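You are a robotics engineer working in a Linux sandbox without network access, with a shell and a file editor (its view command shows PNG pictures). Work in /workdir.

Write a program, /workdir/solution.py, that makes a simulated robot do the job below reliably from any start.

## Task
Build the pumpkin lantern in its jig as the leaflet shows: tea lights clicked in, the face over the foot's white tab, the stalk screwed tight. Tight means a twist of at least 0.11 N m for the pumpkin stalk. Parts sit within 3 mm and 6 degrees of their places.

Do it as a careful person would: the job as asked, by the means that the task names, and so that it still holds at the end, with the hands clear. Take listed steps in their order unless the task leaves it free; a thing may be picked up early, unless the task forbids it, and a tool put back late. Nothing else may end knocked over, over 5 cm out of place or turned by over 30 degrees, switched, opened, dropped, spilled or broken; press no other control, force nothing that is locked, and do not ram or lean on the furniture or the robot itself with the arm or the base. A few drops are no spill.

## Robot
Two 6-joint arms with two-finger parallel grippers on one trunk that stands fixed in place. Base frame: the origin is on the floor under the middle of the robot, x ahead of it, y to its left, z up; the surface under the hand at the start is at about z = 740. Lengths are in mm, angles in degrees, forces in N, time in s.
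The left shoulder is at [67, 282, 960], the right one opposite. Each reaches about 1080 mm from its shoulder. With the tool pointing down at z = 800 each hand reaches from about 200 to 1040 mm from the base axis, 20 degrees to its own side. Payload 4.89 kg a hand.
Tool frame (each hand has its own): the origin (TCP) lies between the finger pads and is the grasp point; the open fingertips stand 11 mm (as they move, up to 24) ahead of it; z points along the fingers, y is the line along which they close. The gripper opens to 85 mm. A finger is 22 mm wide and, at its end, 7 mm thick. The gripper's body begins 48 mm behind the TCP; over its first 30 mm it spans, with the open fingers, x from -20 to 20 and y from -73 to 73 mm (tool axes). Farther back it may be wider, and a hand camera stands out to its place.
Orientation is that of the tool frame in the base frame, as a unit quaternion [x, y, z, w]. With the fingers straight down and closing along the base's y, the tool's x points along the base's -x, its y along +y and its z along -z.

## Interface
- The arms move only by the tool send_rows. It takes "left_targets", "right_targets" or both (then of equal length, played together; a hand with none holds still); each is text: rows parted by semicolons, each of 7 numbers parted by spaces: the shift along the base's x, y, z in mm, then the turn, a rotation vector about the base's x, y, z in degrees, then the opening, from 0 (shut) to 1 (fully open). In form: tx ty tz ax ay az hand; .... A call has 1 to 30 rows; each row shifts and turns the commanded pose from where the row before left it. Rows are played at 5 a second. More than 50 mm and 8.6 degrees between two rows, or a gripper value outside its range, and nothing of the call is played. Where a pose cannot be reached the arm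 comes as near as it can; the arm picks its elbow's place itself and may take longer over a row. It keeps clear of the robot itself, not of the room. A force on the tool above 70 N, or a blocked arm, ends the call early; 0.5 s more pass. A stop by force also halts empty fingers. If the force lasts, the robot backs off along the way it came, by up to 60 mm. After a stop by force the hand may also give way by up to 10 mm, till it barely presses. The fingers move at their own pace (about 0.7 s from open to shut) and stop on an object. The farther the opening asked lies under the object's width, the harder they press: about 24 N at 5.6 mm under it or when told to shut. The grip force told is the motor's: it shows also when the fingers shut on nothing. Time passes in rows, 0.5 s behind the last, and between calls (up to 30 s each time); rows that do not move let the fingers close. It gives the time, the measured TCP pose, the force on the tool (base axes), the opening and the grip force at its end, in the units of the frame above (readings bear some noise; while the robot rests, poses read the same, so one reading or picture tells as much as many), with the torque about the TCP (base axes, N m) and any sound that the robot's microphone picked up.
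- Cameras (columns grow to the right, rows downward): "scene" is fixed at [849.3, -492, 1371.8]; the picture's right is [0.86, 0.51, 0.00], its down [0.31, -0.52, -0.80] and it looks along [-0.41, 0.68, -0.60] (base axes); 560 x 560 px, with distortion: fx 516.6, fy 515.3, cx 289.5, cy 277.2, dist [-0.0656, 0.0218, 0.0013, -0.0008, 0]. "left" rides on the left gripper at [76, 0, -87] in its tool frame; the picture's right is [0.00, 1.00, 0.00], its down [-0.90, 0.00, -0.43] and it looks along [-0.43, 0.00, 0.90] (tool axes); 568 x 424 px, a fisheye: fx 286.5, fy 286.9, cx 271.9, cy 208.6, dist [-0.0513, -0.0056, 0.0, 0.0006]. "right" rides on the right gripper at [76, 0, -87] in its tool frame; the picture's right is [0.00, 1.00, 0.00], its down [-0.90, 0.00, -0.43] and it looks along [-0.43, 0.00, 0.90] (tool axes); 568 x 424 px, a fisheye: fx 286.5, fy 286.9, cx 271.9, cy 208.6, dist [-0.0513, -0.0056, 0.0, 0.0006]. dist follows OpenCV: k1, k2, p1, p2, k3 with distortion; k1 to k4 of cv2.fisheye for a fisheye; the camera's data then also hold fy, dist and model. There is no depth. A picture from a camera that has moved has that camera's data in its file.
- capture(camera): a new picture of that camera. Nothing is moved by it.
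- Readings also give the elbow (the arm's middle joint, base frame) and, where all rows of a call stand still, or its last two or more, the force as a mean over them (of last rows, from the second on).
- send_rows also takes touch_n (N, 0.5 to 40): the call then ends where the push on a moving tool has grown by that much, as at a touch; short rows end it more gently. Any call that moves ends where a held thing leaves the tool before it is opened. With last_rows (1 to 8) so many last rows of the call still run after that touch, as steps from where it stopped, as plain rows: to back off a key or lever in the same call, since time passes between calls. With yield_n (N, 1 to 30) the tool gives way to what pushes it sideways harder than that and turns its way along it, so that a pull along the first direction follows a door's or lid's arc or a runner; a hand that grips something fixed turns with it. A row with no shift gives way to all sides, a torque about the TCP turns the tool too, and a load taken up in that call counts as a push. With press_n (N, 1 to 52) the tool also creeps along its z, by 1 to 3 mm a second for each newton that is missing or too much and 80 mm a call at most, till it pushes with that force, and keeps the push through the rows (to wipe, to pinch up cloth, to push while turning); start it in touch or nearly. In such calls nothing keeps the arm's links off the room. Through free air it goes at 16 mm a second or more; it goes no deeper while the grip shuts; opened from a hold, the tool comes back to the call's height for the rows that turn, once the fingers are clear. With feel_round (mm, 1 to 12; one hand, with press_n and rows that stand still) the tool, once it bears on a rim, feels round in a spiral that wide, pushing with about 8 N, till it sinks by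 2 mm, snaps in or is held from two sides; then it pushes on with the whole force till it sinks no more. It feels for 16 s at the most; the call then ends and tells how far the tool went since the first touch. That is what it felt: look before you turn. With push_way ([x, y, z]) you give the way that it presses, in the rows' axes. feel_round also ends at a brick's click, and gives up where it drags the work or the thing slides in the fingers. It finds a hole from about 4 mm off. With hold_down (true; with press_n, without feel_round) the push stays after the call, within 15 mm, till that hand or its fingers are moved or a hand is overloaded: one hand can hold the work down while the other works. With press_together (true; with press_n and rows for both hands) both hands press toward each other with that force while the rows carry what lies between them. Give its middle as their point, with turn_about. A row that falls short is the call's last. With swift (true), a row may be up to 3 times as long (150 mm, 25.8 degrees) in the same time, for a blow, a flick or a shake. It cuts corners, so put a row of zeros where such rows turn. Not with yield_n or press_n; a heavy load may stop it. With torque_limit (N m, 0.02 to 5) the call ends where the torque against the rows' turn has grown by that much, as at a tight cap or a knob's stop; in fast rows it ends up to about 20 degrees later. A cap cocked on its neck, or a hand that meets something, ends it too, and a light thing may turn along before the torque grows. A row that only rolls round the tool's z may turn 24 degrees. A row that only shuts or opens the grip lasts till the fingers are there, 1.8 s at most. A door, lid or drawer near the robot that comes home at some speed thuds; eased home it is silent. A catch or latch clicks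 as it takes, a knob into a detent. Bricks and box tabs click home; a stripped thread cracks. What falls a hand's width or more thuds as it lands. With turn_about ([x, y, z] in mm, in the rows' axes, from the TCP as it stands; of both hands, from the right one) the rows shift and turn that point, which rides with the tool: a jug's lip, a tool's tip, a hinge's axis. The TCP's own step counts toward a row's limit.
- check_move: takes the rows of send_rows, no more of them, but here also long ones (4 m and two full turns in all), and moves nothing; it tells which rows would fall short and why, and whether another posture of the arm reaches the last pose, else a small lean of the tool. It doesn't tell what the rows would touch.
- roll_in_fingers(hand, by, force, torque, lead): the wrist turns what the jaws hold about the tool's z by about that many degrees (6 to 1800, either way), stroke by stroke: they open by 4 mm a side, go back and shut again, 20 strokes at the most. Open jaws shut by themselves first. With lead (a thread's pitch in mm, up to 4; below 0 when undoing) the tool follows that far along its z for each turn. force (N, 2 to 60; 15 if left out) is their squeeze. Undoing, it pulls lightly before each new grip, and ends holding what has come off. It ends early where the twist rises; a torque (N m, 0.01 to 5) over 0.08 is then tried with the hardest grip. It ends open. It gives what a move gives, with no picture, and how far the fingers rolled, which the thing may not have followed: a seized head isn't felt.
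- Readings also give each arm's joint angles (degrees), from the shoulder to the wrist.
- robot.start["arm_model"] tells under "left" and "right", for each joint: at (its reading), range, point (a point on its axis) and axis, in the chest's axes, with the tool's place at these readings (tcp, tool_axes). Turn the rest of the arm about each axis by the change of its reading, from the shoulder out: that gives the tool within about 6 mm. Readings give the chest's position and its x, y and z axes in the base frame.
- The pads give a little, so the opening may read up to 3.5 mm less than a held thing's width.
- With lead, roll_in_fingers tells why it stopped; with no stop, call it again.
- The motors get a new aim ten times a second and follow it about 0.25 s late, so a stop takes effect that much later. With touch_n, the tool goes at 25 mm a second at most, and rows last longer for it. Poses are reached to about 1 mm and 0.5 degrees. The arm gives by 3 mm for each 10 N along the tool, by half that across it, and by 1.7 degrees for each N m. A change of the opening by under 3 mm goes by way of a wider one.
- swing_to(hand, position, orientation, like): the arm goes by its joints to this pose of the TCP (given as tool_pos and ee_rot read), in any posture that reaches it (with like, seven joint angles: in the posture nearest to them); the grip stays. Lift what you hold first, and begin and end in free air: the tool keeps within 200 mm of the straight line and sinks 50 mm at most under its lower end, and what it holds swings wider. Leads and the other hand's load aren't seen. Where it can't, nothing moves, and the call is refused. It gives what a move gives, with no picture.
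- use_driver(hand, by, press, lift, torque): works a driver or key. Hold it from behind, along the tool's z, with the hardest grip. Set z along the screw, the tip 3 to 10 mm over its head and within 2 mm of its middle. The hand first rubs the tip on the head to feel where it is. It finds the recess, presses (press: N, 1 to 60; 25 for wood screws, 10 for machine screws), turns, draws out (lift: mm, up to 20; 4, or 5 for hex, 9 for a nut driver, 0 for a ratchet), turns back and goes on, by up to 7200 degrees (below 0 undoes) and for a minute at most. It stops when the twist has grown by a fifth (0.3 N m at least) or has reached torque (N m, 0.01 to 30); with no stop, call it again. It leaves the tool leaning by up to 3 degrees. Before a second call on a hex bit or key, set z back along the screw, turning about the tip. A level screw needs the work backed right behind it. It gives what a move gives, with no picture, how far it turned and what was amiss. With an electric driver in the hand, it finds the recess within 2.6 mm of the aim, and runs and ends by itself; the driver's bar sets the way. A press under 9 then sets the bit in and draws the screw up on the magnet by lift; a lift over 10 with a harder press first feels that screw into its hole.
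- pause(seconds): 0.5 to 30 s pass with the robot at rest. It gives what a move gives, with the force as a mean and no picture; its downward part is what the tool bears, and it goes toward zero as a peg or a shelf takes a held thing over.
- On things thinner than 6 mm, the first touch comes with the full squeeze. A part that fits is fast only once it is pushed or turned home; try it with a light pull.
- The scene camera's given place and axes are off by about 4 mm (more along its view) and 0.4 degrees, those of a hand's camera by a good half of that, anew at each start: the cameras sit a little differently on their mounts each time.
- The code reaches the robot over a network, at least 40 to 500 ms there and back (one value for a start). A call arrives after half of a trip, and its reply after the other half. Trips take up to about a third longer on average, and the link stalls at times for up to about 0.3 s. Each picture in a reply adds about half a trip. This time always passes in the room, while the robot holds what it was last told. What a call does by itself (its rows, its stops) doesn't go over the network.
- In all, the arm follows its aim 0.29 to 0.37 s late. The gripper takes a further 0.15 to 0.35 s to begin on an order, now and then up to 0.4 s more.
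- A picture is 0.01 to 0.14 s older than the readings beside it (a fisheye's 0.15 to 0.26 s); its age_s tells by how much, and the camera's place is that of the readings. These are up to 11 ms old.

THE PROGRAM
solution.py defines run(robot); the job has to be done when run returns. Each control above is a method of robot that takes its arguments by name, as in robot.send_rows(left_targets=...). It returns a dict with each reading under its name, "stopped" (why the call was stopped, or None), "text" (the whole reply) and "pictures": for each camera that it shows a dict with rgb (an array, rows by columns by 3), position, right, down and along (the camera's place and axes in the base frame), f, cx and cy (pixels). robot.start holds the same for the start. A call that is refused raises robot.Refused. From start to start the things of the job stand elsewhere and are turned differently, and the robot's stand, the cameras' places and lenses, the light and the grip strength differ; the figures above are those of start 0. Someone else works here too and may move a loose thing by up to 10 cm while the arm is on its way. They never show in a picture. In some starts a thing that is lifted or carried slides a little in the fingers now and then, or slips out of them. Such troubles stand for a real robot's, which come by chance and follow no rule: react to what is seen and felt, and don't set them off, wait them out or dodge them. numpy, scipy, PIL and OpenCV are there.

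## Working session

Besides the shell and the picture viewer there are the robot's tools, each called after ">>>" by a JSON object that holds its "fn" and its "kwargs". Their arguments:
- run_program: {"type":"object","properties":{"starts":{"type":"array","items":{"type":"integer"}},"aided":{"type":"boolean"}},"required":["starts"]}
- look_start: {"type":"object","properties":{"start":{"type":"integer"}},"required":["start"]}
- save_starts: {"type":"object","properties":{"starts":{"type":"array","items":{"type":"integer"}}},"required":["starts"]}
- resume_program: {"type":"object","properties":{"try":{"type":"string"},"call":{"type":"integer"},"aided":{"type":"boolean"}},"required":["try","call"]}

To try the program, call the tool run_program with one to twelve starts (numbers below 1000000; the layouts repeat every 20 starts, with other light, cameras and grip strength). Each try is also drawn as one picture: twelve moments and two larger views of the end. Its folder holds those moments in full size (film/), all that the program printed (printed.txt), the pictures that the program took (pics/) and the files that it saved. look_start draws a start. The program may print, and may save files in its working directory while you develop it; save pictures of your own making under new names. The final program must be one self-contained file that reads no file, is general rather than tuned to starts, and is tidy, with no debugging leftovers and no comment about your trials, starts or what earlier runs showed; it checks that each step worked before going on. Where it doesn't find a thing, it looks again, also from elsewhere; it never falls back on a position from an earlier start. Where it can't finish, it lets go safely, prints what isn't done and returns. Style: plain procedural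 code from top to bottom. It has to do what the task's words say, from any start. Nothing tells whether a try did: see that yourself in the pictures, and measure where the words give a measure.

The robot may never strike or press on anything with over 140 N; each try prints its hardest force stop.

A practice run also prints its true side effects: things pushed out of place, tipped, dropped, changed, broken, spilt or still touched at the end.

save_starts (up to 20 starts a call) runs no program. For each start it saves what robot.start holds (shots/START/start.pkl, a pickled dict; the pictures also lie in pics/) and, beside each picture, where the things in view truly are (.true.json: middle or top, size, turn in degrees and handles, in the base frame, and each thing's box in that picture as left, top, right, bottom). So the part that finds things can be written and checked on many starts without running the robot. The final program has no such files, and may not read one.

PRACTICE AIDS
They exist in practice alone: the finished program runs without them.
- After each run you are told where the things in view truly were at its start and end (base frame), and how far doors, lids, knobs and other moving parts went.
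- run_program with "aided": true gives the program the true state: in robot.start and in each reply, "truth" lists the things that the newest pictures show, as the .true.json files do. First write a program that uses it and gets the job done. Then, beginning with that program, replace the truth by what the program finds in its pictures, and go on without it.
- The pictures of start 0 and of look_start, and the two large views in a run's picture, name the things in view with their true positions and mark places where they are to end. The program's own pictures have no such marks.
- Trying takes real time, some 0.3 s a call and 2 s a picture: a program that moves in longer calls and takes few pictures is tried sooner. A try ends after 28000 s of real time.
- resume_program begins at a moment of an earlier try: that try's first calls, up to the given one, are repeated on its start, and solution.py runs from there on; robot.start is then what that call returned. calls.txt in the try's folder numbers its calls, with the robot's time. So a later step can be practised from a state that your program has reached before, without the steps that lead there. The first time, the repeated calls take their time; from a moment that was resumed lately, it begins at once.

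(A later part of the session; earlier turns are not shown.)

>>> {"fn": "run_program", "kwargs": {"starts": [0], "aided": true}}

```text
start 0: the program ran to its end; ended at 42 s after 40 calls; force stops 0; side effects: none; picture: runs/002_start0/film.png
truly, at the start (base frame, mm): pumpkin shell middle [463.0, 272.0, 786.0], turned -10.0 degrees; pumpkin lid middle [428.0, 84.0, 748.0], turned 122.0 degrees; leaf collar middle [584.0, -50.0, 744.0], turned 114.0 degrees; tea light middle [662.0, -89.0, 759.0], turned -173.0 degrees; tea light middle [716.0, -33.0, 759.0], turned 58.0 degrees; pumpkin stalk middle [485.0, 3.0, 756.0], turned -135.0 degrees; ball of twine middle [522.0, 418.0, 776.0], turned -46.0 degrees; ghost middle [813.0, -233.0, 778.0], turned -45.0 degrees; lantern foot middle [588.0, 143.0, 811.0], turned -45.0 degrees; house side middle [866.0, -180.0, 779.0], turned -45.0 degrees; leaflet middle [792.0, 275.0, 873.0], turned -49.0 degrees; door gable middle [919.0, -127.0, 811.0], turned -45.0 degrees; slotted block middle [866.0, -180.0, 748.0], turned -45.0 degrees
truly, at the end (base frame, mm): pumpkin shell middle [463.0, 272.0, 786.0], turned -10.0 degrees; pumpkin lid middle [428.0, 84.0, 748.0], turned 122.0 degrees; leaf collar middle [584.0, -50.0, 744.0], turned 114.0 degrees; tea light middle [662.0, -89.0, 759.0], turned -173.0 degrees; tea light middle [716.0, -33.0, 759.0], turned 58.0 degrees; pumpkin stalk middle [485.0, 3.0, 756.0], turned -135.0 degrees; ball of twine middle [522.0, 418.0, 776.0], turned -46.0 degrees; lantern foot middle [588.0, 143.0, 811.0], turned -45.0 degrees; leaflet middle [792.0, 275.0, 873.0], turned -49.0 degrees; ghost middle [813.0, -233.0, 778.0], turned -45.0 degrees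; house side middle [866.0, -180.0, 779.0], turned -45.0 degrees; slotted block middle [866.0, -180.0, 748.0], turned -45.0 degrees
}, {'name': 'lantern foot', 'centre': [588.0, 143.0, 811.0], 'size': [104.0, 130.0, 130.0], 'yaw': -45.0, 'tilt': 0, 'foot_top_z': [746.0, 876.0]}, {'name': 'door gable', 'centre': [919.0, -127.0, 811.0], 'size': [110.0, 4.0, 134.0], 'yaw': -45.0, 'tilt': 0, 'foot_top_z': [744.0, 878.0]}, {'name': 'slotted block', 'centre': [866.0, -180.0, 748.0], 'size': [122.0, 190.0, 16.0], 'yaw': -45.0, 'tilt': 0, 'foot_top_z': [740.0, 756.0]}], 'pictures': {}}
lid [424.  80. 832.] [-0.87  0.13  2.61] [ 0.19 -0.17 -0.08] [41.5, 28.9, 0.0, 101.8, 130.8, 90.0, -3.4]
stalk [487.   5. 822.] [ 1.15 -1.95 -2.34] [-0.13  0.32 -0.08] [31.8, 28.7, 0.0, 104.9, 133.2, 89.9, -13.1]
leaf [592. -42. 792.] [-1.03  1.67  0.31] [ 0.    0.   -0.08] [23.7, 36.4, 0.0, 96.6, 133.0, 90.0, -21.1]
tea [664. -87. 821.] [-0.05  0.55  0.66] [ 0.    0.   -0.08] [17.7, 37.8, 0.0, 88.4, 126.3, 90.0, -27.2]
x [ 640. -111.  914.] [ 0.71 -1.19 -1.19] [ 0.05 -0.1  -0.06] [9.9, 21.7, 0.0, 113.1, 160.2, 73.3, -31.3]
tea side [ 640. -111.  814.] [-1.59  0.51  1.01] [ 0.05 -0.1  -0.06] [10.1, 33.0, 0.0, 115.9, 174.3, 73.4, -31.1]
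leaf side [568. -66. 797.] [ 1.69  0.19 -0.22] [-0.21  0.03  0.24] [16.9, 32.8, 0.0, 122.2, 181.8, 76.5, -25.2]
stalk side [463. -19. 815.] [-0.39  0.21 -0.49] [-0.32 -0.01  0.21] [27.6, 26.9, 0.0, 130.9, 186.5, 81.6, -15.5]
lid side [410.  53. 804.] [-0.73  1.65  0.81] [ 0.25  0.12 -0.29] [34.4, 31.7, 0.0, 130.0, 194.2, 75.6, -21.0]
x [ 568.  128. 1039.] [ 2.37 -1.33 -0.55] [-0.06 -0.15  0.18] [36.7, 35.1, 0.0, 59.0, 94.2, 90.2, -8.5]
foot [565. 125. 918.] [-2.59  0.81 -1.18] [-0.06 -0.15  0.18] [37.0, 38.0, 0.0, 72.4, 110.5, 90.2, -8.2]
foot top [611. 171. 919.] [-5.69 -7.09  0.63] [ 2.63 -2.22 -0.18] [38.0, 71.2, 0.0, 6.3, 56.0, 92.2, -6.4]
foot side [546. 106. 915.] [ 0.08 -0.32  1.11] [-0.34  0.28  0.21] [35.4, 28.5, 0.0, 96.0, 143.9, 86.9, -9.2]
leaflet [ 681.  133. 1008.] [-1.05 -1.59  0.6 ] [ 0.17  0.19 -0.44] [31.1, 36.0, 0.0, 71.4, 132.1, 85.8, -8.5]
leaflet2 [783.  38. 891.] [-1.03  1.88 -1.03] [-0.16 -0.22  0.08] [21.2, 46.1, 0.0, 72.2, 142.2, 82.0, -18.2]
x [ 588. -100.  989.] [ 2.2  -1.1   1.15] [ 0.23 -0.34 -0.11] [18.5, 18.4, 0.0, 91.3, 110.1, 89.9, 18.6]
shell [444. 272. 912.] [-1.   -1.1  -0.37] [0.   0.11 0.  ] [2.3, -3.7, 0.0, 129.8, 126.0, 90.0, 2.3]
STOP stopped in row 5 (left hand): the arm was blocked; the commanded pose is now the measured one
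shell top [493. 272. 909.] [-21.9   -0.6    0.72] [  0.2  -10.86  -0.16] [1.8, 6.6, 0.0, 116.3, 108.8, 89.7, 1.7]
```

```bash
cd /workdir; ls runs/002_start0 runs/002_start0/*/ | head -80; head -c 3500 runs/002_start0/printed.txt | tail -c 1200; echo; sed -n 2,45p runs/002_start0/printed.txt | cut -c1-400 | head -50; cat runs/002_start0/calls.txt | cut -c1-150 | head -8
```

```text
runs/002_start0:
calls.txt
film
film.png
log.pkl
pics
printed.txt
solution.py

runs/002_start0/film/:
00_0s.png
01_7s.png
02_7s.png
03_13s.png
04_18s.png
05_18s.png
06_25s.png
07_25s.png
08_31s.png
09_38s.png
10_38s.png
11_42s.png

runs/002_start0/pics/:
000_left.json
000_left.png
000_right.json
000_right.png
000_scene.json
000_scene.png
002_right.json
002_right.png
005_right.json
005_right.png
008_right.json
008_right.png
010_right.json
010_right.png
012_right.json
012_right.png
015_right.json
015_right.png
017_right.json
017_right.png
019_right.json
019_right.png
022_right.json
022_right.png
024_right.json
024_right.png
026_right.json
026_right.png
029_right.json
029_right.png
031_right.json
031_right.png
033_right.json
033_right.png
036_right.json
036_right.png
038_right.json
038_right.png
040_right.json
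040_right.png
044_left.json
044_left.png
046_left.json
046_left.png
ripper_width: 85.2
right_grip_force: 0.1
right_joint angles: [17.8, 18.3, 0.0, 84.1, 102.3, 90.0, 17.8]
right_elbow: [185.3, -374.3, 1364.0]
left joints allow a turn about the tool's z of: [160.0, -180.0]
chest position: [-0.1, 0.1, 960.0]
chest axes: [[1.0, 0.0001, -0.0001], [-0.0001, 1.0, 0.0], [0.0001, 0.0, 1.0]]
{'stopped': None, 't': 1.4, 'left_tool_pos': [401.6, 330.6, 1058.7], 'left_ee_rot': [0.0, 1.0, 0.0, 0.0], 'left_contact_force': [1.2, 0.1, -0.5], 'left_wrist_torque': [0.02, 0.03, 0.0], 'left_gripper_width': 85.1, 'left_grip_force': 0.1, 'left_joint angles': [-7.7, -22.4, 0.0, 120.1, 97.7, 90.0, -7.7], 'left_elbow': [-97.9, 387.8, 1352.3], 'right_tool_pos': [605.4, -103.8, 1037.5], 'right_ee_rot': [0.0, 1.0, 0.0, 0.0], 'right_contact_force': [-0.3, -0.1, -0.8], 'right_wrist_torque': [-0.01, -0.02, -0.01], 'right_gripper_width': 85.2, 'right_grip_force': 0.1, 'right_joint angles': [17.8, 18.3, 0.0, 84.1, 102.3, 90.0, 17.8], 'right_elbow': [185.3, -374.3, 1364.0], "left joints allow a turn about the tool's z of": [160.0, -180.0], 'chest position': [-0.1, 0.1, 960.0], 'chest axes': [[1.0, 0.0001, -0.0001], [-0.0001, 1.0, 0.0], [0.0001, 0.0, 1.0]]} []
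taken ['stopped', 'tex
t: 1.4
left_tool_pos: [401.6, 330.6, 1058.7]
left_ee_rot: [0.0, 1.0, 0.0, 0.0]
left_contact_force: [1.2, 0.1, -0.5]
left_wrist_torque: [0.02, 0.03, 0.0]
left_gripper_width: 85.1
left_grip_force: 0.1
left_joint angles: [-7.7, -22.4, 0.0, 120.1, 97.7, 90.0, -7.7]
left_elbow: [-97.9, 387.8, 1352.3]
right_tool_pos: [605.4, -103.8, 1037.5]
right_ee_rot: [0.0, 1.0, 0.0, 0.0]
right_contact_force: [-0.3, -0.1, -0.8]
right_wrist_torque: [-0.01, -0.02, -0.01]
right_gripper_width: 85.2
right_grip_force: 0.1
right_joint angles: [17.8, 18.3, 0.0, 84.1, 102.3, 90.0, 17.8]
right_elbow: [185.3, -374.3, 1364.0]
left joints allow a turn about the tool's z of: [160.0, -180.0]
chest position: [-0.1, 0.1, 960.0]
chest axes: [[1.0, 0.0001, -0.0001], [-0.0001, 1.0, 0.0], [0.0001, 0.0, 1.0]]
{'stopped': None, 't': 1.4, 'left_tool_pos': [401.6, 330.6, 1058.7], 'left_ee_rot': [0.0, 1.0, 0.0, 0.0], 'left_contact_force': [1.2, 0.1, -0.5], 'left_wrist_torque': [0.02, 0.03, 0.0], 'left_gripper_width': 85.1, 'left_grip_force': 0.1, 'left_joint angles': [-7.7, -22.4, 0.0, 120.1, 97.7, 90.0, -7.7], 'left_elbow': [-97.9, 387.8, 1352.3], 'right_tool_pos': [605.4, -103.8, 1037.5], 'right_ee_rot':
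taken ['stopped', 'text', 'taken', 'truth', 'pictures']
{'stopped': None, 'text': 'right hand would fall short: row 1 (row 1: joint 3 at its end (1 is at the shoulder); short by 214.0 mm and 0.0 degrees; no clear posture reaches the last pose from here)', 'right hand would fall short': 'row 1 (row 1: joint 3 at its end (1 is at the shoulder); short by 214.0 mm and 0.0 degrees; no clear posture reaches the last pose from here)', 'truth': [{'name': 'pump
lid [424.  80. 832.] [-0.87  0.13  2.61] [ 0.19 -0.17 -0.08] [41.5, 28.9, 0.0, 101.8, 130.8, 90.0, -3.4]
stalk [487.   5. 822.] [ 1.15 -1.95 -2.34] [-0.13  0.32 -0.08] [31.8, 28.7, 0.0, 104.9, 133.2, 89.9, -13.1]
leaf [592. -42. 792.] [-1.03  1.67  0.31] [ 0.    0.   -0.08] [23.7, 36.4, 0.0, 96.6, 133.0, 90.0, -21.1]
tea [664. -87. 821.] [-0.05  0.55  0.66] [ 0.    0.   -0.08] [17.7, 37.8, 0.0, 88.4, 126.3, 90.0, -27.2]
x [ 640. -111.  914.] [ 0.71 -1.19 -1.19] [ 0.05 -0.1  -0.06] [9.9, 21.7, 0.0, 113.1, 160.2, 73.3, -31.3]
tea side [ 640. -111.  814.] [-1.59  0.51  1.01] [ 0.05 -0.1  -0.06] [10.1, 33.0, 0.0, 115.9, 174.3, 73.4, -31.1]
leaf side [568. -66. 797.] [ 1.69  0.19 -0.22] [-0.21  0.03  0.24] [16.9, 32.8, 0.0, 122.2, 181.8, 76.5, -25.2]
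stalk side [463. -19. 815.] [-0.39  0.21 -0.49] [-0.32 -0.01  0.21] [27.6, 26.9, 0.0, 130.9, 186.5, 81.6, -15.5]
lid side [410.  53. 804.] [-0.73  1.65  0.81] [ 0.25  0.12 -0.29] [34.4, 31.7, 0.0, 130.0, 194.2, 75.6, -21.0]
x [ 568.  128. 1039.] [ 2.37 -1.33 -0.55] [-0.06 -0.15  0.18] [36.7, 35.1, 0.0, 59.0, 94.2, 90.2, -8.5]
foot [565. 125. 918.] [-2.59  0.81 -1.18] [-0.06 -0.15  0.18] [37.0, 38.0, 0.0, 72.4, 110.5, 90.2, -8.2]
foot top [611. 171. 919.] [-5.69 -7.09  0.63] [ 2.63 -2.22 -0.18] [38.0, 71.2, 0.0, 6.3, 56.0, 92.2, -6.4]
foot side [546. 106. 915.] [ 0.08 -0.32  1.11] [-0.34  0.28  0.21] [35.4, 28.5, 0.0, 96.0, 143.9, 86.9, -9.2]
leaflet [ 681.  133. 1008.] [-1.05 -1.59  0.6 ] [ 0.17  0.19 -0.44] [31.1, 36.0, 0.0, 71.4, 132.1, 85.8, -8.5]
leaflet2 [783.  38. 891.] [-1.03  1.88 -1.03] [-0.16 -0.22  0.08] [21.2, 46.1, 0.0, 72.2, 142.2, 82.0, -18.2]
x [ 588. -100.  989.] [ 2.2  -1.1   1.15] [ 0.23 -0.34 -0.11] [18.5, 18.4, 0.0, 91.3, 110.1, 89.9, 18.6]
shell [444. 272. 912.] [-1.   -1.1  -0.37] [0.   0.11 0.  ] [2.3, -3.7, 0.0, 129.8, 126.0, 90.0, 2.3]
STOP stopped in row 5 (left hand): the arm was blocked; the commanded pose is now the measured one
shell top [493. 272. 909.] [-21.9   -0.6    0.72] [  0.2  -10.86  -0.16] [1.8, 6.6, 0.0, 116.3, 108.8, 89.7, 1.7]
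1 1.4 s send_rows
2 1.6 s capture
3 1.9 s check_move
4 4.5 s send_rows
5 4.8 s capture
6 6.5 s send_rows
7 6.7 s capture
8 8.4 s send_rows
```

View /workdir/runs/002_start0/film.png

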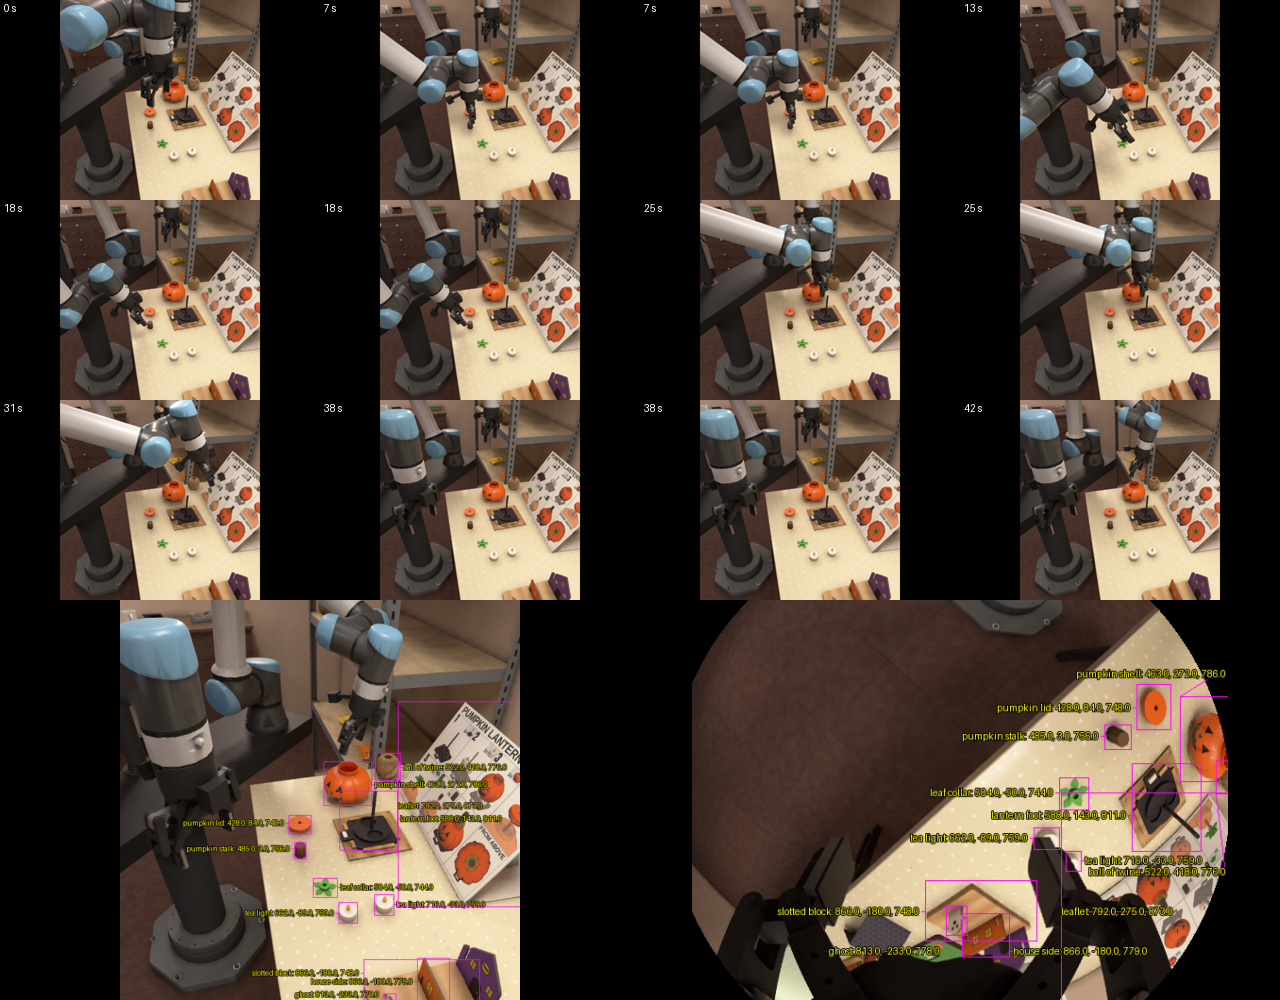

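```bash
cd /workdir; cat > dev/sheet.py <<'E'
import pickle,sys,cv2,numpy as np
L=pickle.load(open(sys.argv[1]+'/log.pkl','rb'))
sel=[l for l in L if l['tag']!='x']
if len(sys.argv)>2: sel=[sel[int(i)] for i in sys.argv[2].split(',')]
ims=[]
for l in sel:
    im=l['pic']['rgb'][:,:,::-1].copy(); im=cv2.resize(im,(568,424)); cv2.putText(im,l['tag'],(5,20),0,0.7,(0,255,255),2); ims.append(im)
while len(ims)%3: ims.append(np.zeros_like(ims[0]))
cv2.imwrite('dev/a.png',np.vstack([np.hstack(ims[i:i+3]) for i in range(0,len(ims),3)]))
E
python3 dev/sheet.py runs/002_start0 0,1,2,3,4,5,6,7,8; cp dev/a.png dev/b.png;  python3 dev/sheet.py runs/002_start0 9,10,11,12,13,14
```

```text
(no output)
```

View /workdir/dev/b.png

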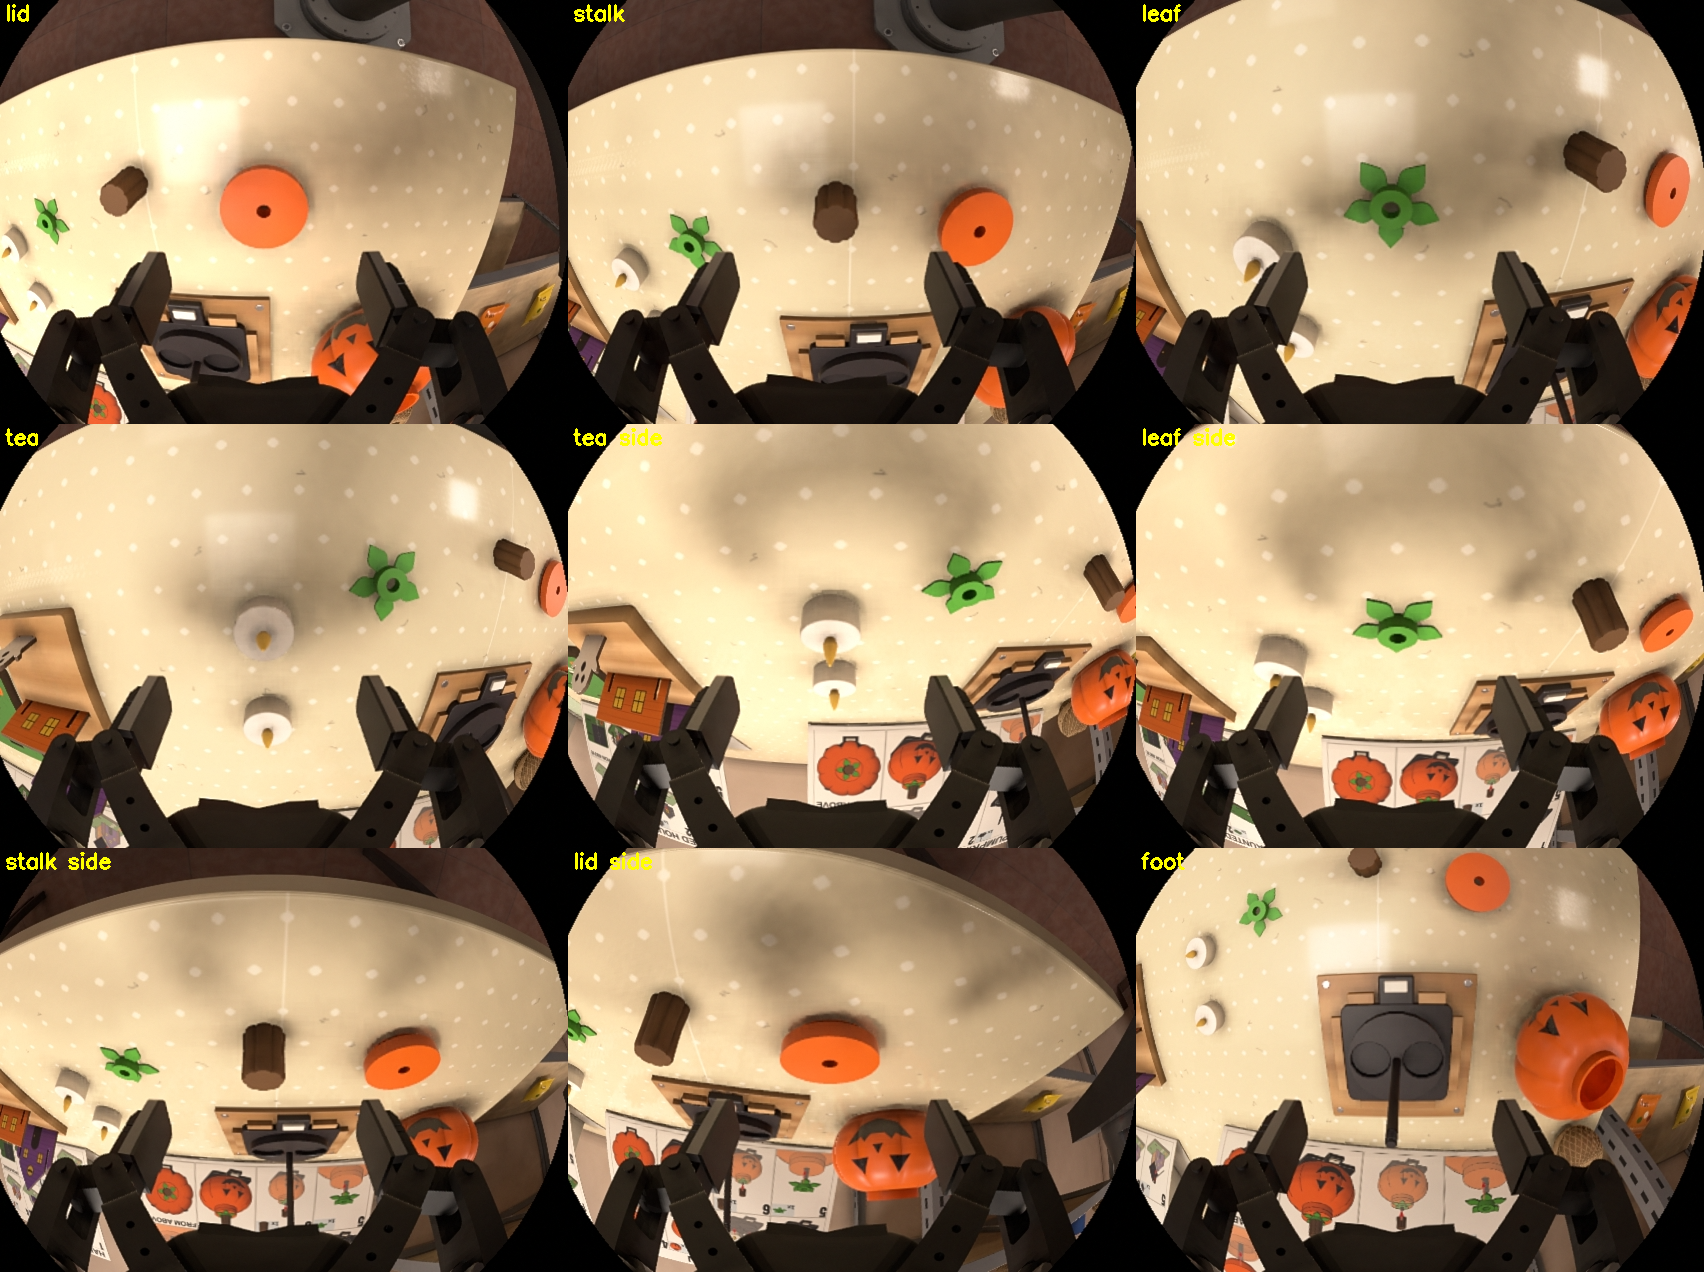

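View /workdir/dev/a.png

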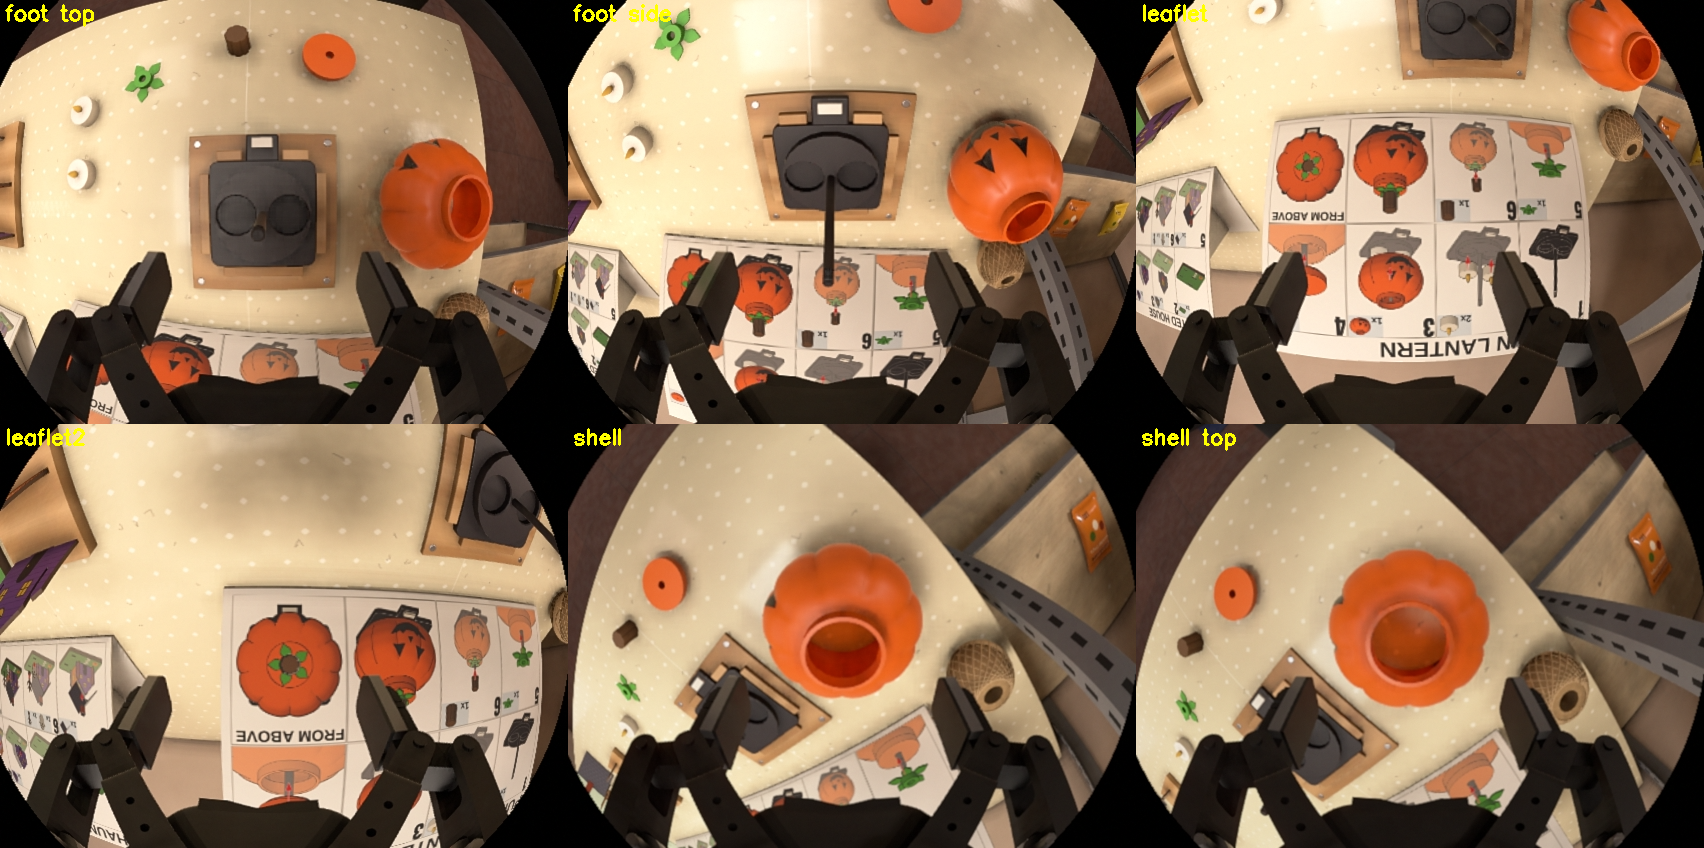

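```bash
cd /workdir; cat > dev/geo.py <<'E'
import numpy as np, cv2, pickle
def axes(pic): return np.array([pic['right'],pic['down'],pic['along']],float)
def project(pic,P):
    c=(np.asarray(P,float)-pic['position'])@axes(pic).T
    k=pic['dist']
    if pic['model']=='fisheye':
        r=np.hypot(c[...,0],c[...,1]); th=np.arctan2(r,c[...,2]); t2=th*th
        s=th*(1+t2*(k[0]+t2*(k[1]+t2*(k[2]+t2*k[3]))))/np.maximum(r,1e-9)
        x,y=c[...,0]*s,c[...,1]*s
    else:
        a,b=c[...,0]/c[...,2],c[...,1]/c[...,2]; r2=a*a+b*b
        g=1+r2*(k[0]+r2*(k[1]+r2*k[4]))
        x=a*g+2*k[2]*a*b+k[3]*(r2+2*a*a); y=b*g+k[2]*(r2+2*b*b)+2*k[3]*a*b
    return np.stack([pic['f']*x+pic['cx'],pic['fy']*y+pic['cy']],-1)
def rays(pic,uv):
    uv=np.asarray(uv,float); x=(uv[...,0]-pic['cx'])/pic['f']; y=(uv[...,1]-pic['cy'])/pic['fy']; k=pic['dist']
    if pic['model']=='fisheye':
        d=np.maximum(np.hypot(x,y),1e-9); th=d.copy()
        for _ in range(10):
            t2=th*th; th=d/(1+t2*(k[0]+t2*(k[1]+t2*(k[2]+t2*k[3]))))
        c=np.stack([x/d*np.sin(th),y/d*np.sin(th),np.cos(th)],-1)
    else:
        a,b=x.copy(),y.copy()
        for _ in range(10):
            r2=a*a+b*b; g=1+r2*(k[0]+r2*(k[1]+r2*k[4]))
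            a,b=(x-2*k[2]*a*b-k[3]*(r2+2*a*a))/g,(y-k[2]*(r2+2*b*b)-2*k[3]*a*b)/g
        c=np.stack([a,b,np.ones_like(a)],-1); c/=np.linalg.norm(c,axis=-1,keepdims=True)
    return c@axes(pic)
def plane_view(pic,o,ex,ey,half,res):
    g=np.arange(-half,half+1e-6,res)
    P=np.asarray(o,float)+g[None,:,None]*np.asarray(ex,float)+g[:,None,None]*np.asarray(ey,float)
    uv=project(pic,P).astype(np.float32)
    return cv2.remap(pic['rgb'],uv[...,0],uv[...,1],cv2.INTER_CUBIC)
def load(run): return {l['tag']:l for l in pickle.load(open(run+'/log.pkl','rb'))}
E
cat > dev/v1.py <<'E'
from geo import *
L=load('runs/002_start0')
def crop(tag,cx,cy,w,s):
    im=L[tag]['pic']['rgb'][cy-w:cy+w,cx-w:cx+w,::-1]
    return cv2.resize(im,(s,s),interpolation=cv2.INTER_CUBIC)
a=[crop('leaflet2',289,236,62,560)[::-1,::-1],crop('foot top',263,210,85,560),crop('foot side',262,185,105,560)]
b=[crop('tea side',262,205,45,560),crop('leaf side',262,205,50,560),crop('lid side',262,205,60,560)]
cv2.imwrite('dev/a.png',np.vstack([np.hstack(a),np.hstack(b)]))
E
PYTHONPATH=dev python3 dev/v1.py
```

```text
Traceback (most recent call last):
  File "/workdir/dev/v1.py", line 1, in <module>
    from geo import *
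  File "/workdir/dev/geo.py", line 1, in <module>
    import numpy as np, cv2, pickle
ModuleNotFoundError: No module named 'cv2'
```

View /workdir/dev/a.png

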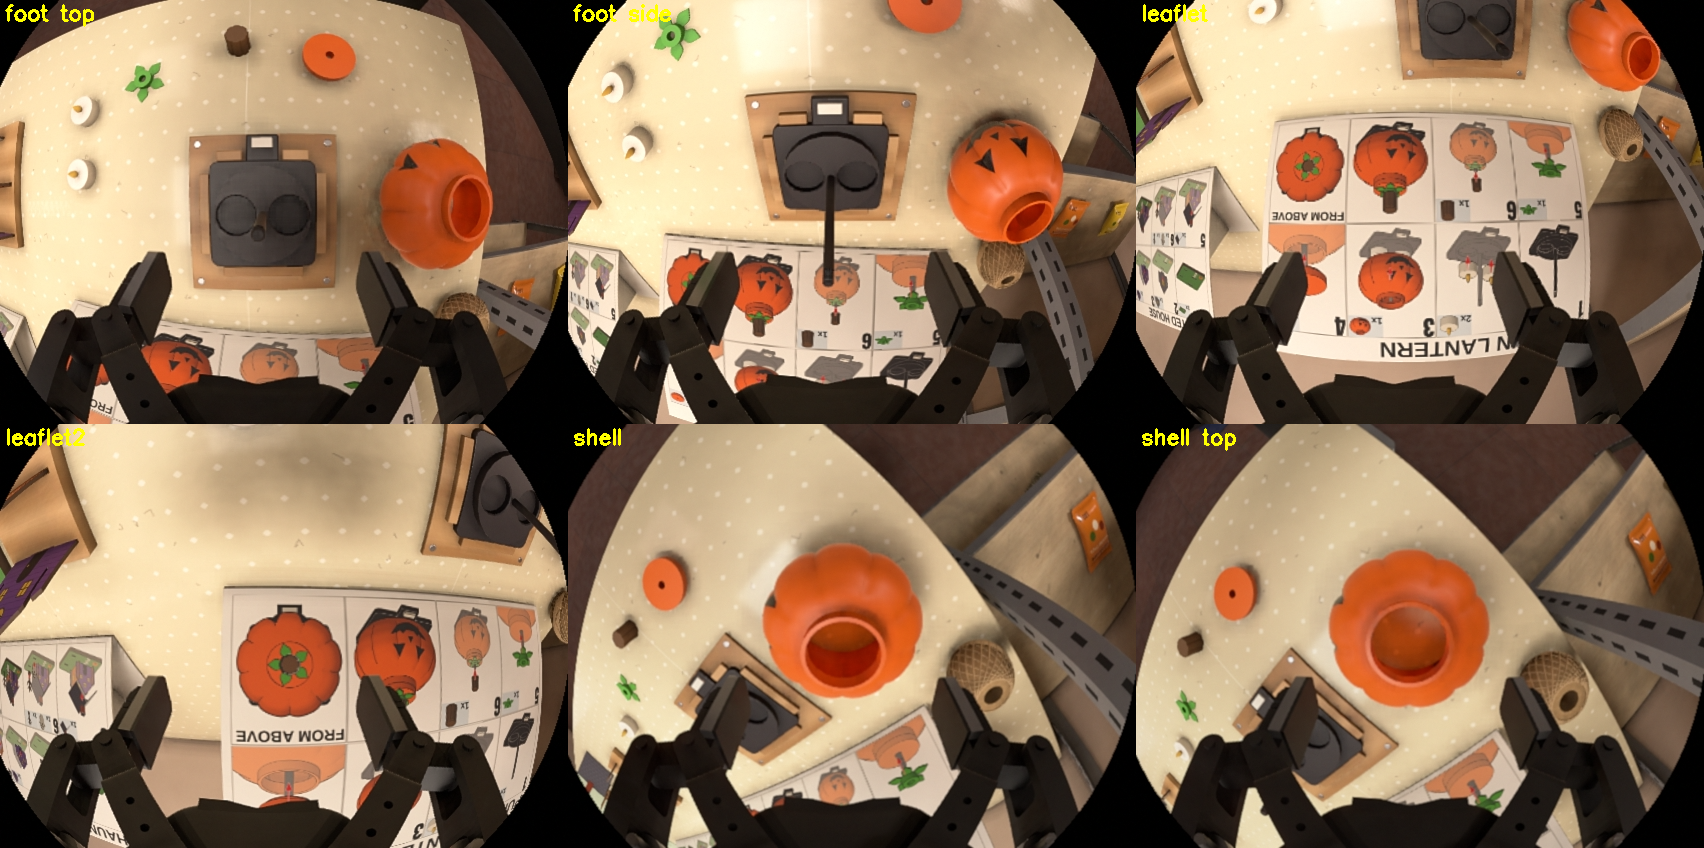

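```bash
cd /workdir; echo $PYTHONPATH; python3 dev/v1.py
```

```text
(no output)
```

View /workdir/dev/a.png

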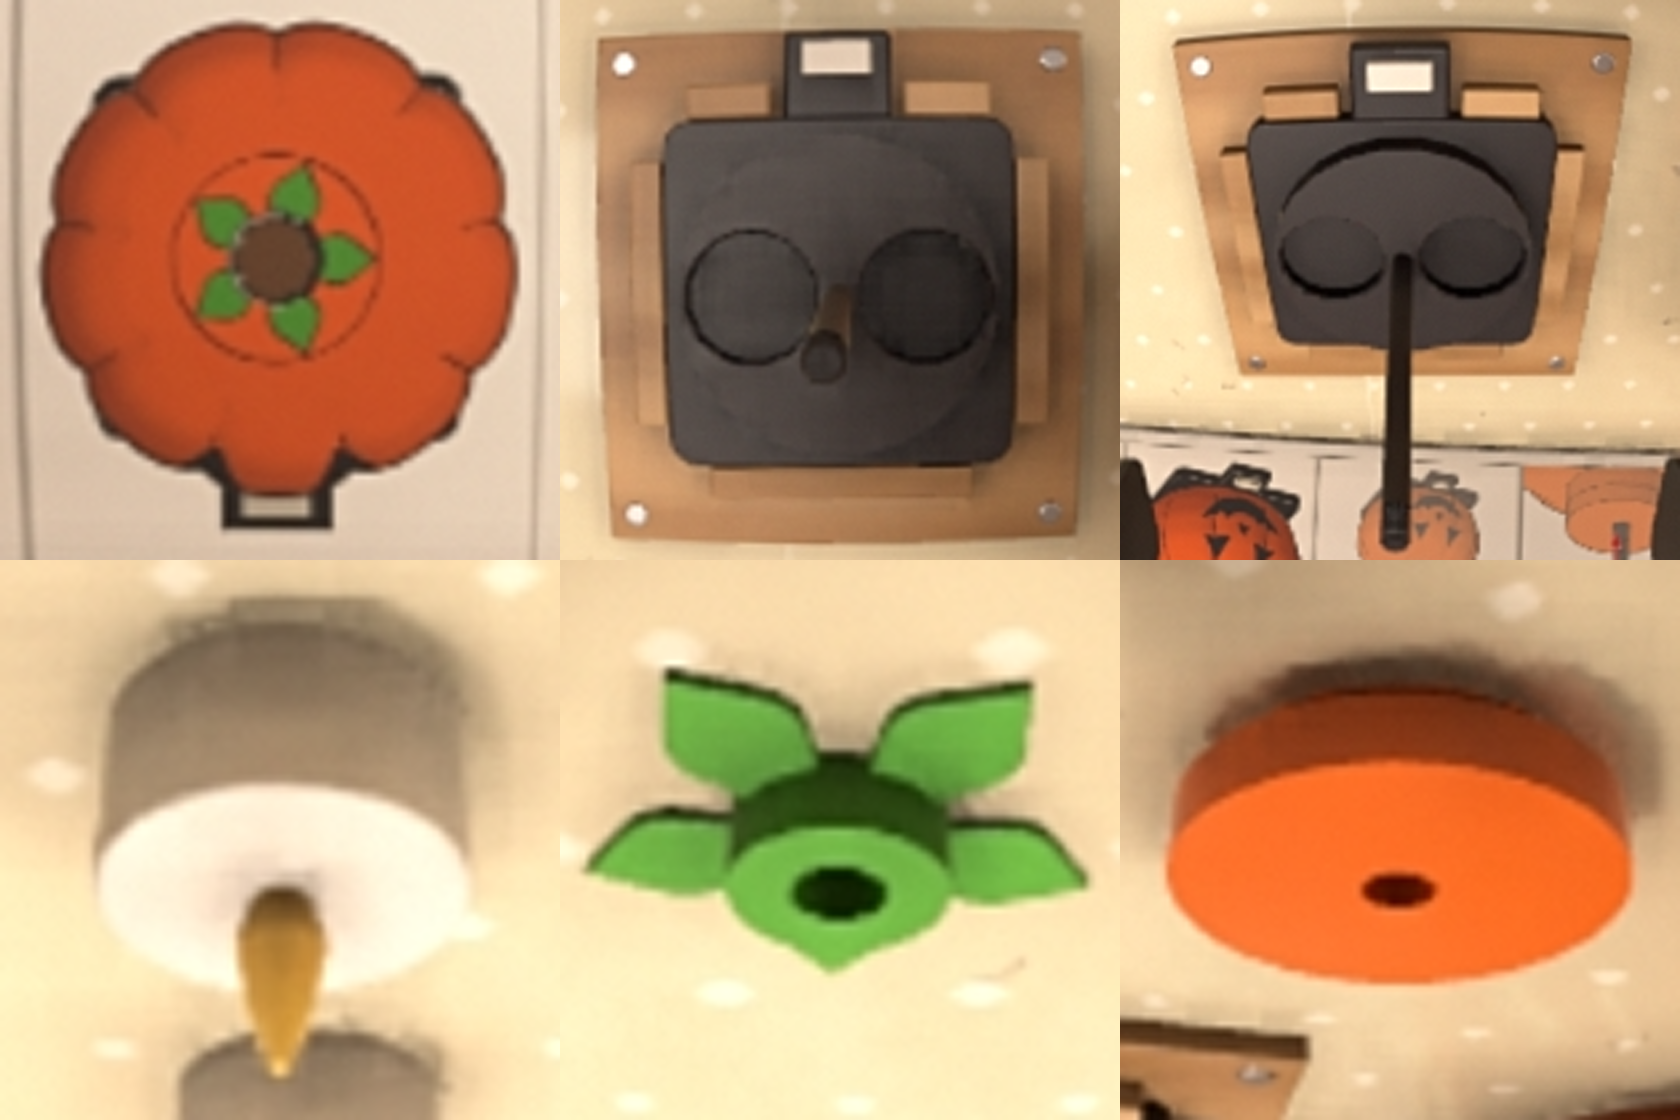

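```bash
cd /workdir; cat > dev/ba.py <<'E'
from geo import *
from scipy.optimize import least_squares
from scipy.spatial.transform import Rotation as Rot
from scipy import ndimage as ndi
import sys
def dots(pic):
    # bright small blobs on the table, in the rectified view
    o=np.array(pic['position']).copy(); o[2]=740; h=pic['position'][2]-740
    o[:2]+=np.array(pic['along'][:2])*h*0.5
    half=h*0.9; res=0.5
    im=plane_view(pic,o,[1,0,0],[0,1,0],half,res).astype(np.float32)
    b=im[...,2]; d=cv2.GaussianBlur(b,(0,0),2.5)-cv2.GaussianBlur(b,(0,0),8)
    mn=cv2.erode(cv2.GaussianBlur(b,(0,0),1.5),np.ones((33,33))); mx=cv2.GaussianBlur(b,(0,0),8)
    pk=(d==cv2.dilate(d,np.ones((21,21))))&(d>5)&(mn>0.82*mx)&(mx>90)
    out=[]
    for y,x in zip(*np.nonzero(pk)):
        if min(x,y)<12 or max(x,y)>len(b)-13: continue
        w=np.maximum(d[y-8:y+9,x-8:x+9]-0.3*d[y,x],0); gy,gx=np.mgrid[-8:9,-8:9]
        P=o+np.array([(x+(w*gx).sum()/w.sum())*res-half,(y+(w*gy).sum()/w.sum())*res-half,0])
        uv=project(pic,P)
        if 10<uv[0]<550 and 10<uv[1]<410: out.append((P,uv))
    return out
def fix(pic,m):
    A=axes(pic); q=dict(pic); q['position']=pic['position']+m[:3]@A
    B=Rot.from_rotvec(np.radians(m[3:6])).as_matrix().T@A
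    q['right'],q['down'],q['along']=B; return q
def calibrate(pics,verbose=True,freez=False):
    D=[dots(p) for p in pics]
    UV=[np.array([d[1] for d in x]).reshape(-1,2) for x in D]
    def pts(m,i,e=None):
        q=fix(pics[i],m)
        r=rays(q,UV[i]); P=q['position']+r*((740+(m[6] if freez else 0)-q['position'][2])/r[:,2:3])
        return P[:,:2]
    m=np.zeros(7)
    from scipy.spatial import cKDTree
    for thr in (7,3,1.5,1.5):
        P=[pts(m,i) for i in range(len(pics))]; pairs=[]
        for i in range(len(pics)):
            for j in range(i):
                if len(P[i]) and len(P[j]):
                    d,k=cKDTree(P[j]).query(P[i]); ok=d<thr
                    if ok.sum(): pairs.append((i,j,np.nonzero(ok)[0],k[ok]))
        def res(m):
            P=[pts(m,i) for i in range(len(pics))]
            return np.concatenate([(P[i][a]-P[j][b]).ravel() for i,j,a,b in pairs]+[m/20])
        s=least_squares(res,m,loss='soft_l1',f_scale=0.3); m=s.x
    if verbose:
        print('mount',np.round(m,2),'n',len(s.fun),'med',np.median(np.abs(s.fun)).round(3))
        P=[pts(m,i) for i in range(len(pics))]
        for i in range(len(pics)):
            e=[P[a][x]-P[b][y] for a,b,x,y in pairs if a==i]+[P[b][y]-P[a][x] for a,b,x,y in pairs if b==i]
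            if e: e=np.vstack(e); print(i,len(e),np.round(np.median(e,0),2),np.round(e.std(0),2))
    return m
if __name__=='__main__':
    L=pickle.load(open(sys.argv[1]+'/log.pkl','rb'))
    pics=[l['pic'] for l in L if l['cam']=='right']
    calibrate(pics); calibrate(pics,freez=True)
E
python3 dev/ba.py runs/002_start0
cat > dev/lay2.py <<'E'
import pickle, json, numpy as np, cv2
im=np.full((900,1300,3),255,np.uint8)
col={'pumpkin shell':(0,100,255),'pumpkin lid':(0,180,255),'leaf collar':(0,180,0),'tea light':(150,150,150),'pumpkin stalk':(20,50,100)}
def px(p): return (int(p[0]+600),int(400-p[1]))
for i in range(20):
    T={}
    for c in ['scene','left','right']:
        for t in json.load(open(f'shots/{i}/pics/000_{c}.true.json'))['things']:
            T[(t['name'],tuple(t['centre']))]=t
    f=[t for t in T.values() if t['name']=='lantern foot'][0]
    a=np.radians(f['yaw']); R=np.array([[np.cos(a),-np.sin(a)],[np.sin(a),np.cos(a)]]); o=np.array(f['centre'][:2])+R@[0,13]
    for t in T.values():
        p=R.T@(np.array(t['centre'][:2])-o)
        if t['name'] in col: cv2.circle(im,px(p),int(t['size'][0]/2),col[t['name']],1); cv2.putText(im,str(i),px(p),0,0.35,col[t['name']])
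        else:
            cv2.polylines(im,[cv2.boxPoints((px(p),t['size'][:2],-(t['yaw']-f['yaw']))).astype(np.int32)],True,(200,0,0),1)
    for n,b in (('L',(60,420)),('R',(60,-420))):
        p=R.T@(np.array(b)-o); cv2.putText(im,n+str(i),px(np.clip(p,[-590,-490],[690,390])),0,0.4,(0,0,0))
cv2.imwrite('dev/a.png',im)
E
python3 dev/lay2.py
```

```text
mount [ 5.31 -1.05  0.35 -0.17  0.32  0.12  0.  ] n 4371 med 0.249
0 198 [-0.14  0.13] [0.28 0.32]
1 212 [ 0.13 -0.15] [0.27 0.29]
2 231 [-0.26  0.08] [0.25 0.27]
3 282 [-0.23  0.26] [0.3  0.29]
4 380 [ 0.35 -0.01] [0.29 0.24]
5 96 [0.04 0.06] [0.21 0.2 ]
6 75 [ 0.03 -0.27] [0.22 0.2 ]
7 53 [0.03 0.24] [0.23 0.25]
8 29 [-0.05 -0.34] [0.22 0.28]
9 633 [0.03 0.15] [0.41 0.25]
10 391 [-0.02 -0.14] [0.35 0.3 ]
11 506 [-0.52 -0.25] [0.38 0.27]
12 303 [ 0.17 -0.27] [0.32 0.26]
13 214 [0.47 0.11] [0.4  0.23]
14 173 [0.13 0.12] [0.52 0.18]
15 588 [-0.02  0.06] [0.48 0.28]
mount [ 5.24 -0.48 -0.21 -0.13  0.31  0.16  0.76] n 4379 med 0.218
0 198 [-0.11  0.05] [0.21 0.29]
1 211 [ 0.25 -0.13] [0.19 0.28]
2 231 [-0.08  0.19] [0.2  0.27]
3 282 [-0.01  0.4 ] [0.26 0.26]
4 380 [ 0.2  -0.21] [0.24 0.28]
5 96 [-0.09 -0.1 ] [0.14 0.23]
6 75 [-0.09 -0.4 ] [0.18 0.2 ]
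7 53 [-0.24 -0.03] [0.22 0.31]
8 29 [-0.31 -0.67] [0.18 0.19]
9 633 [0.   0.13] [0.32 0.27]
10 391 [ 0.01 -0.08] [0.27 0.31]
11 506 [-0.28  0.01] [0.31 0.31]
12 303 [-0.03 -0.37] [0.23 0.24]
13 219 [0.28 0.01] [0.36 0.27]
14 173 [0.1  0.13] [0.41 0.22]
15 592 [ 0. -0.] [0.43 0.31]
```

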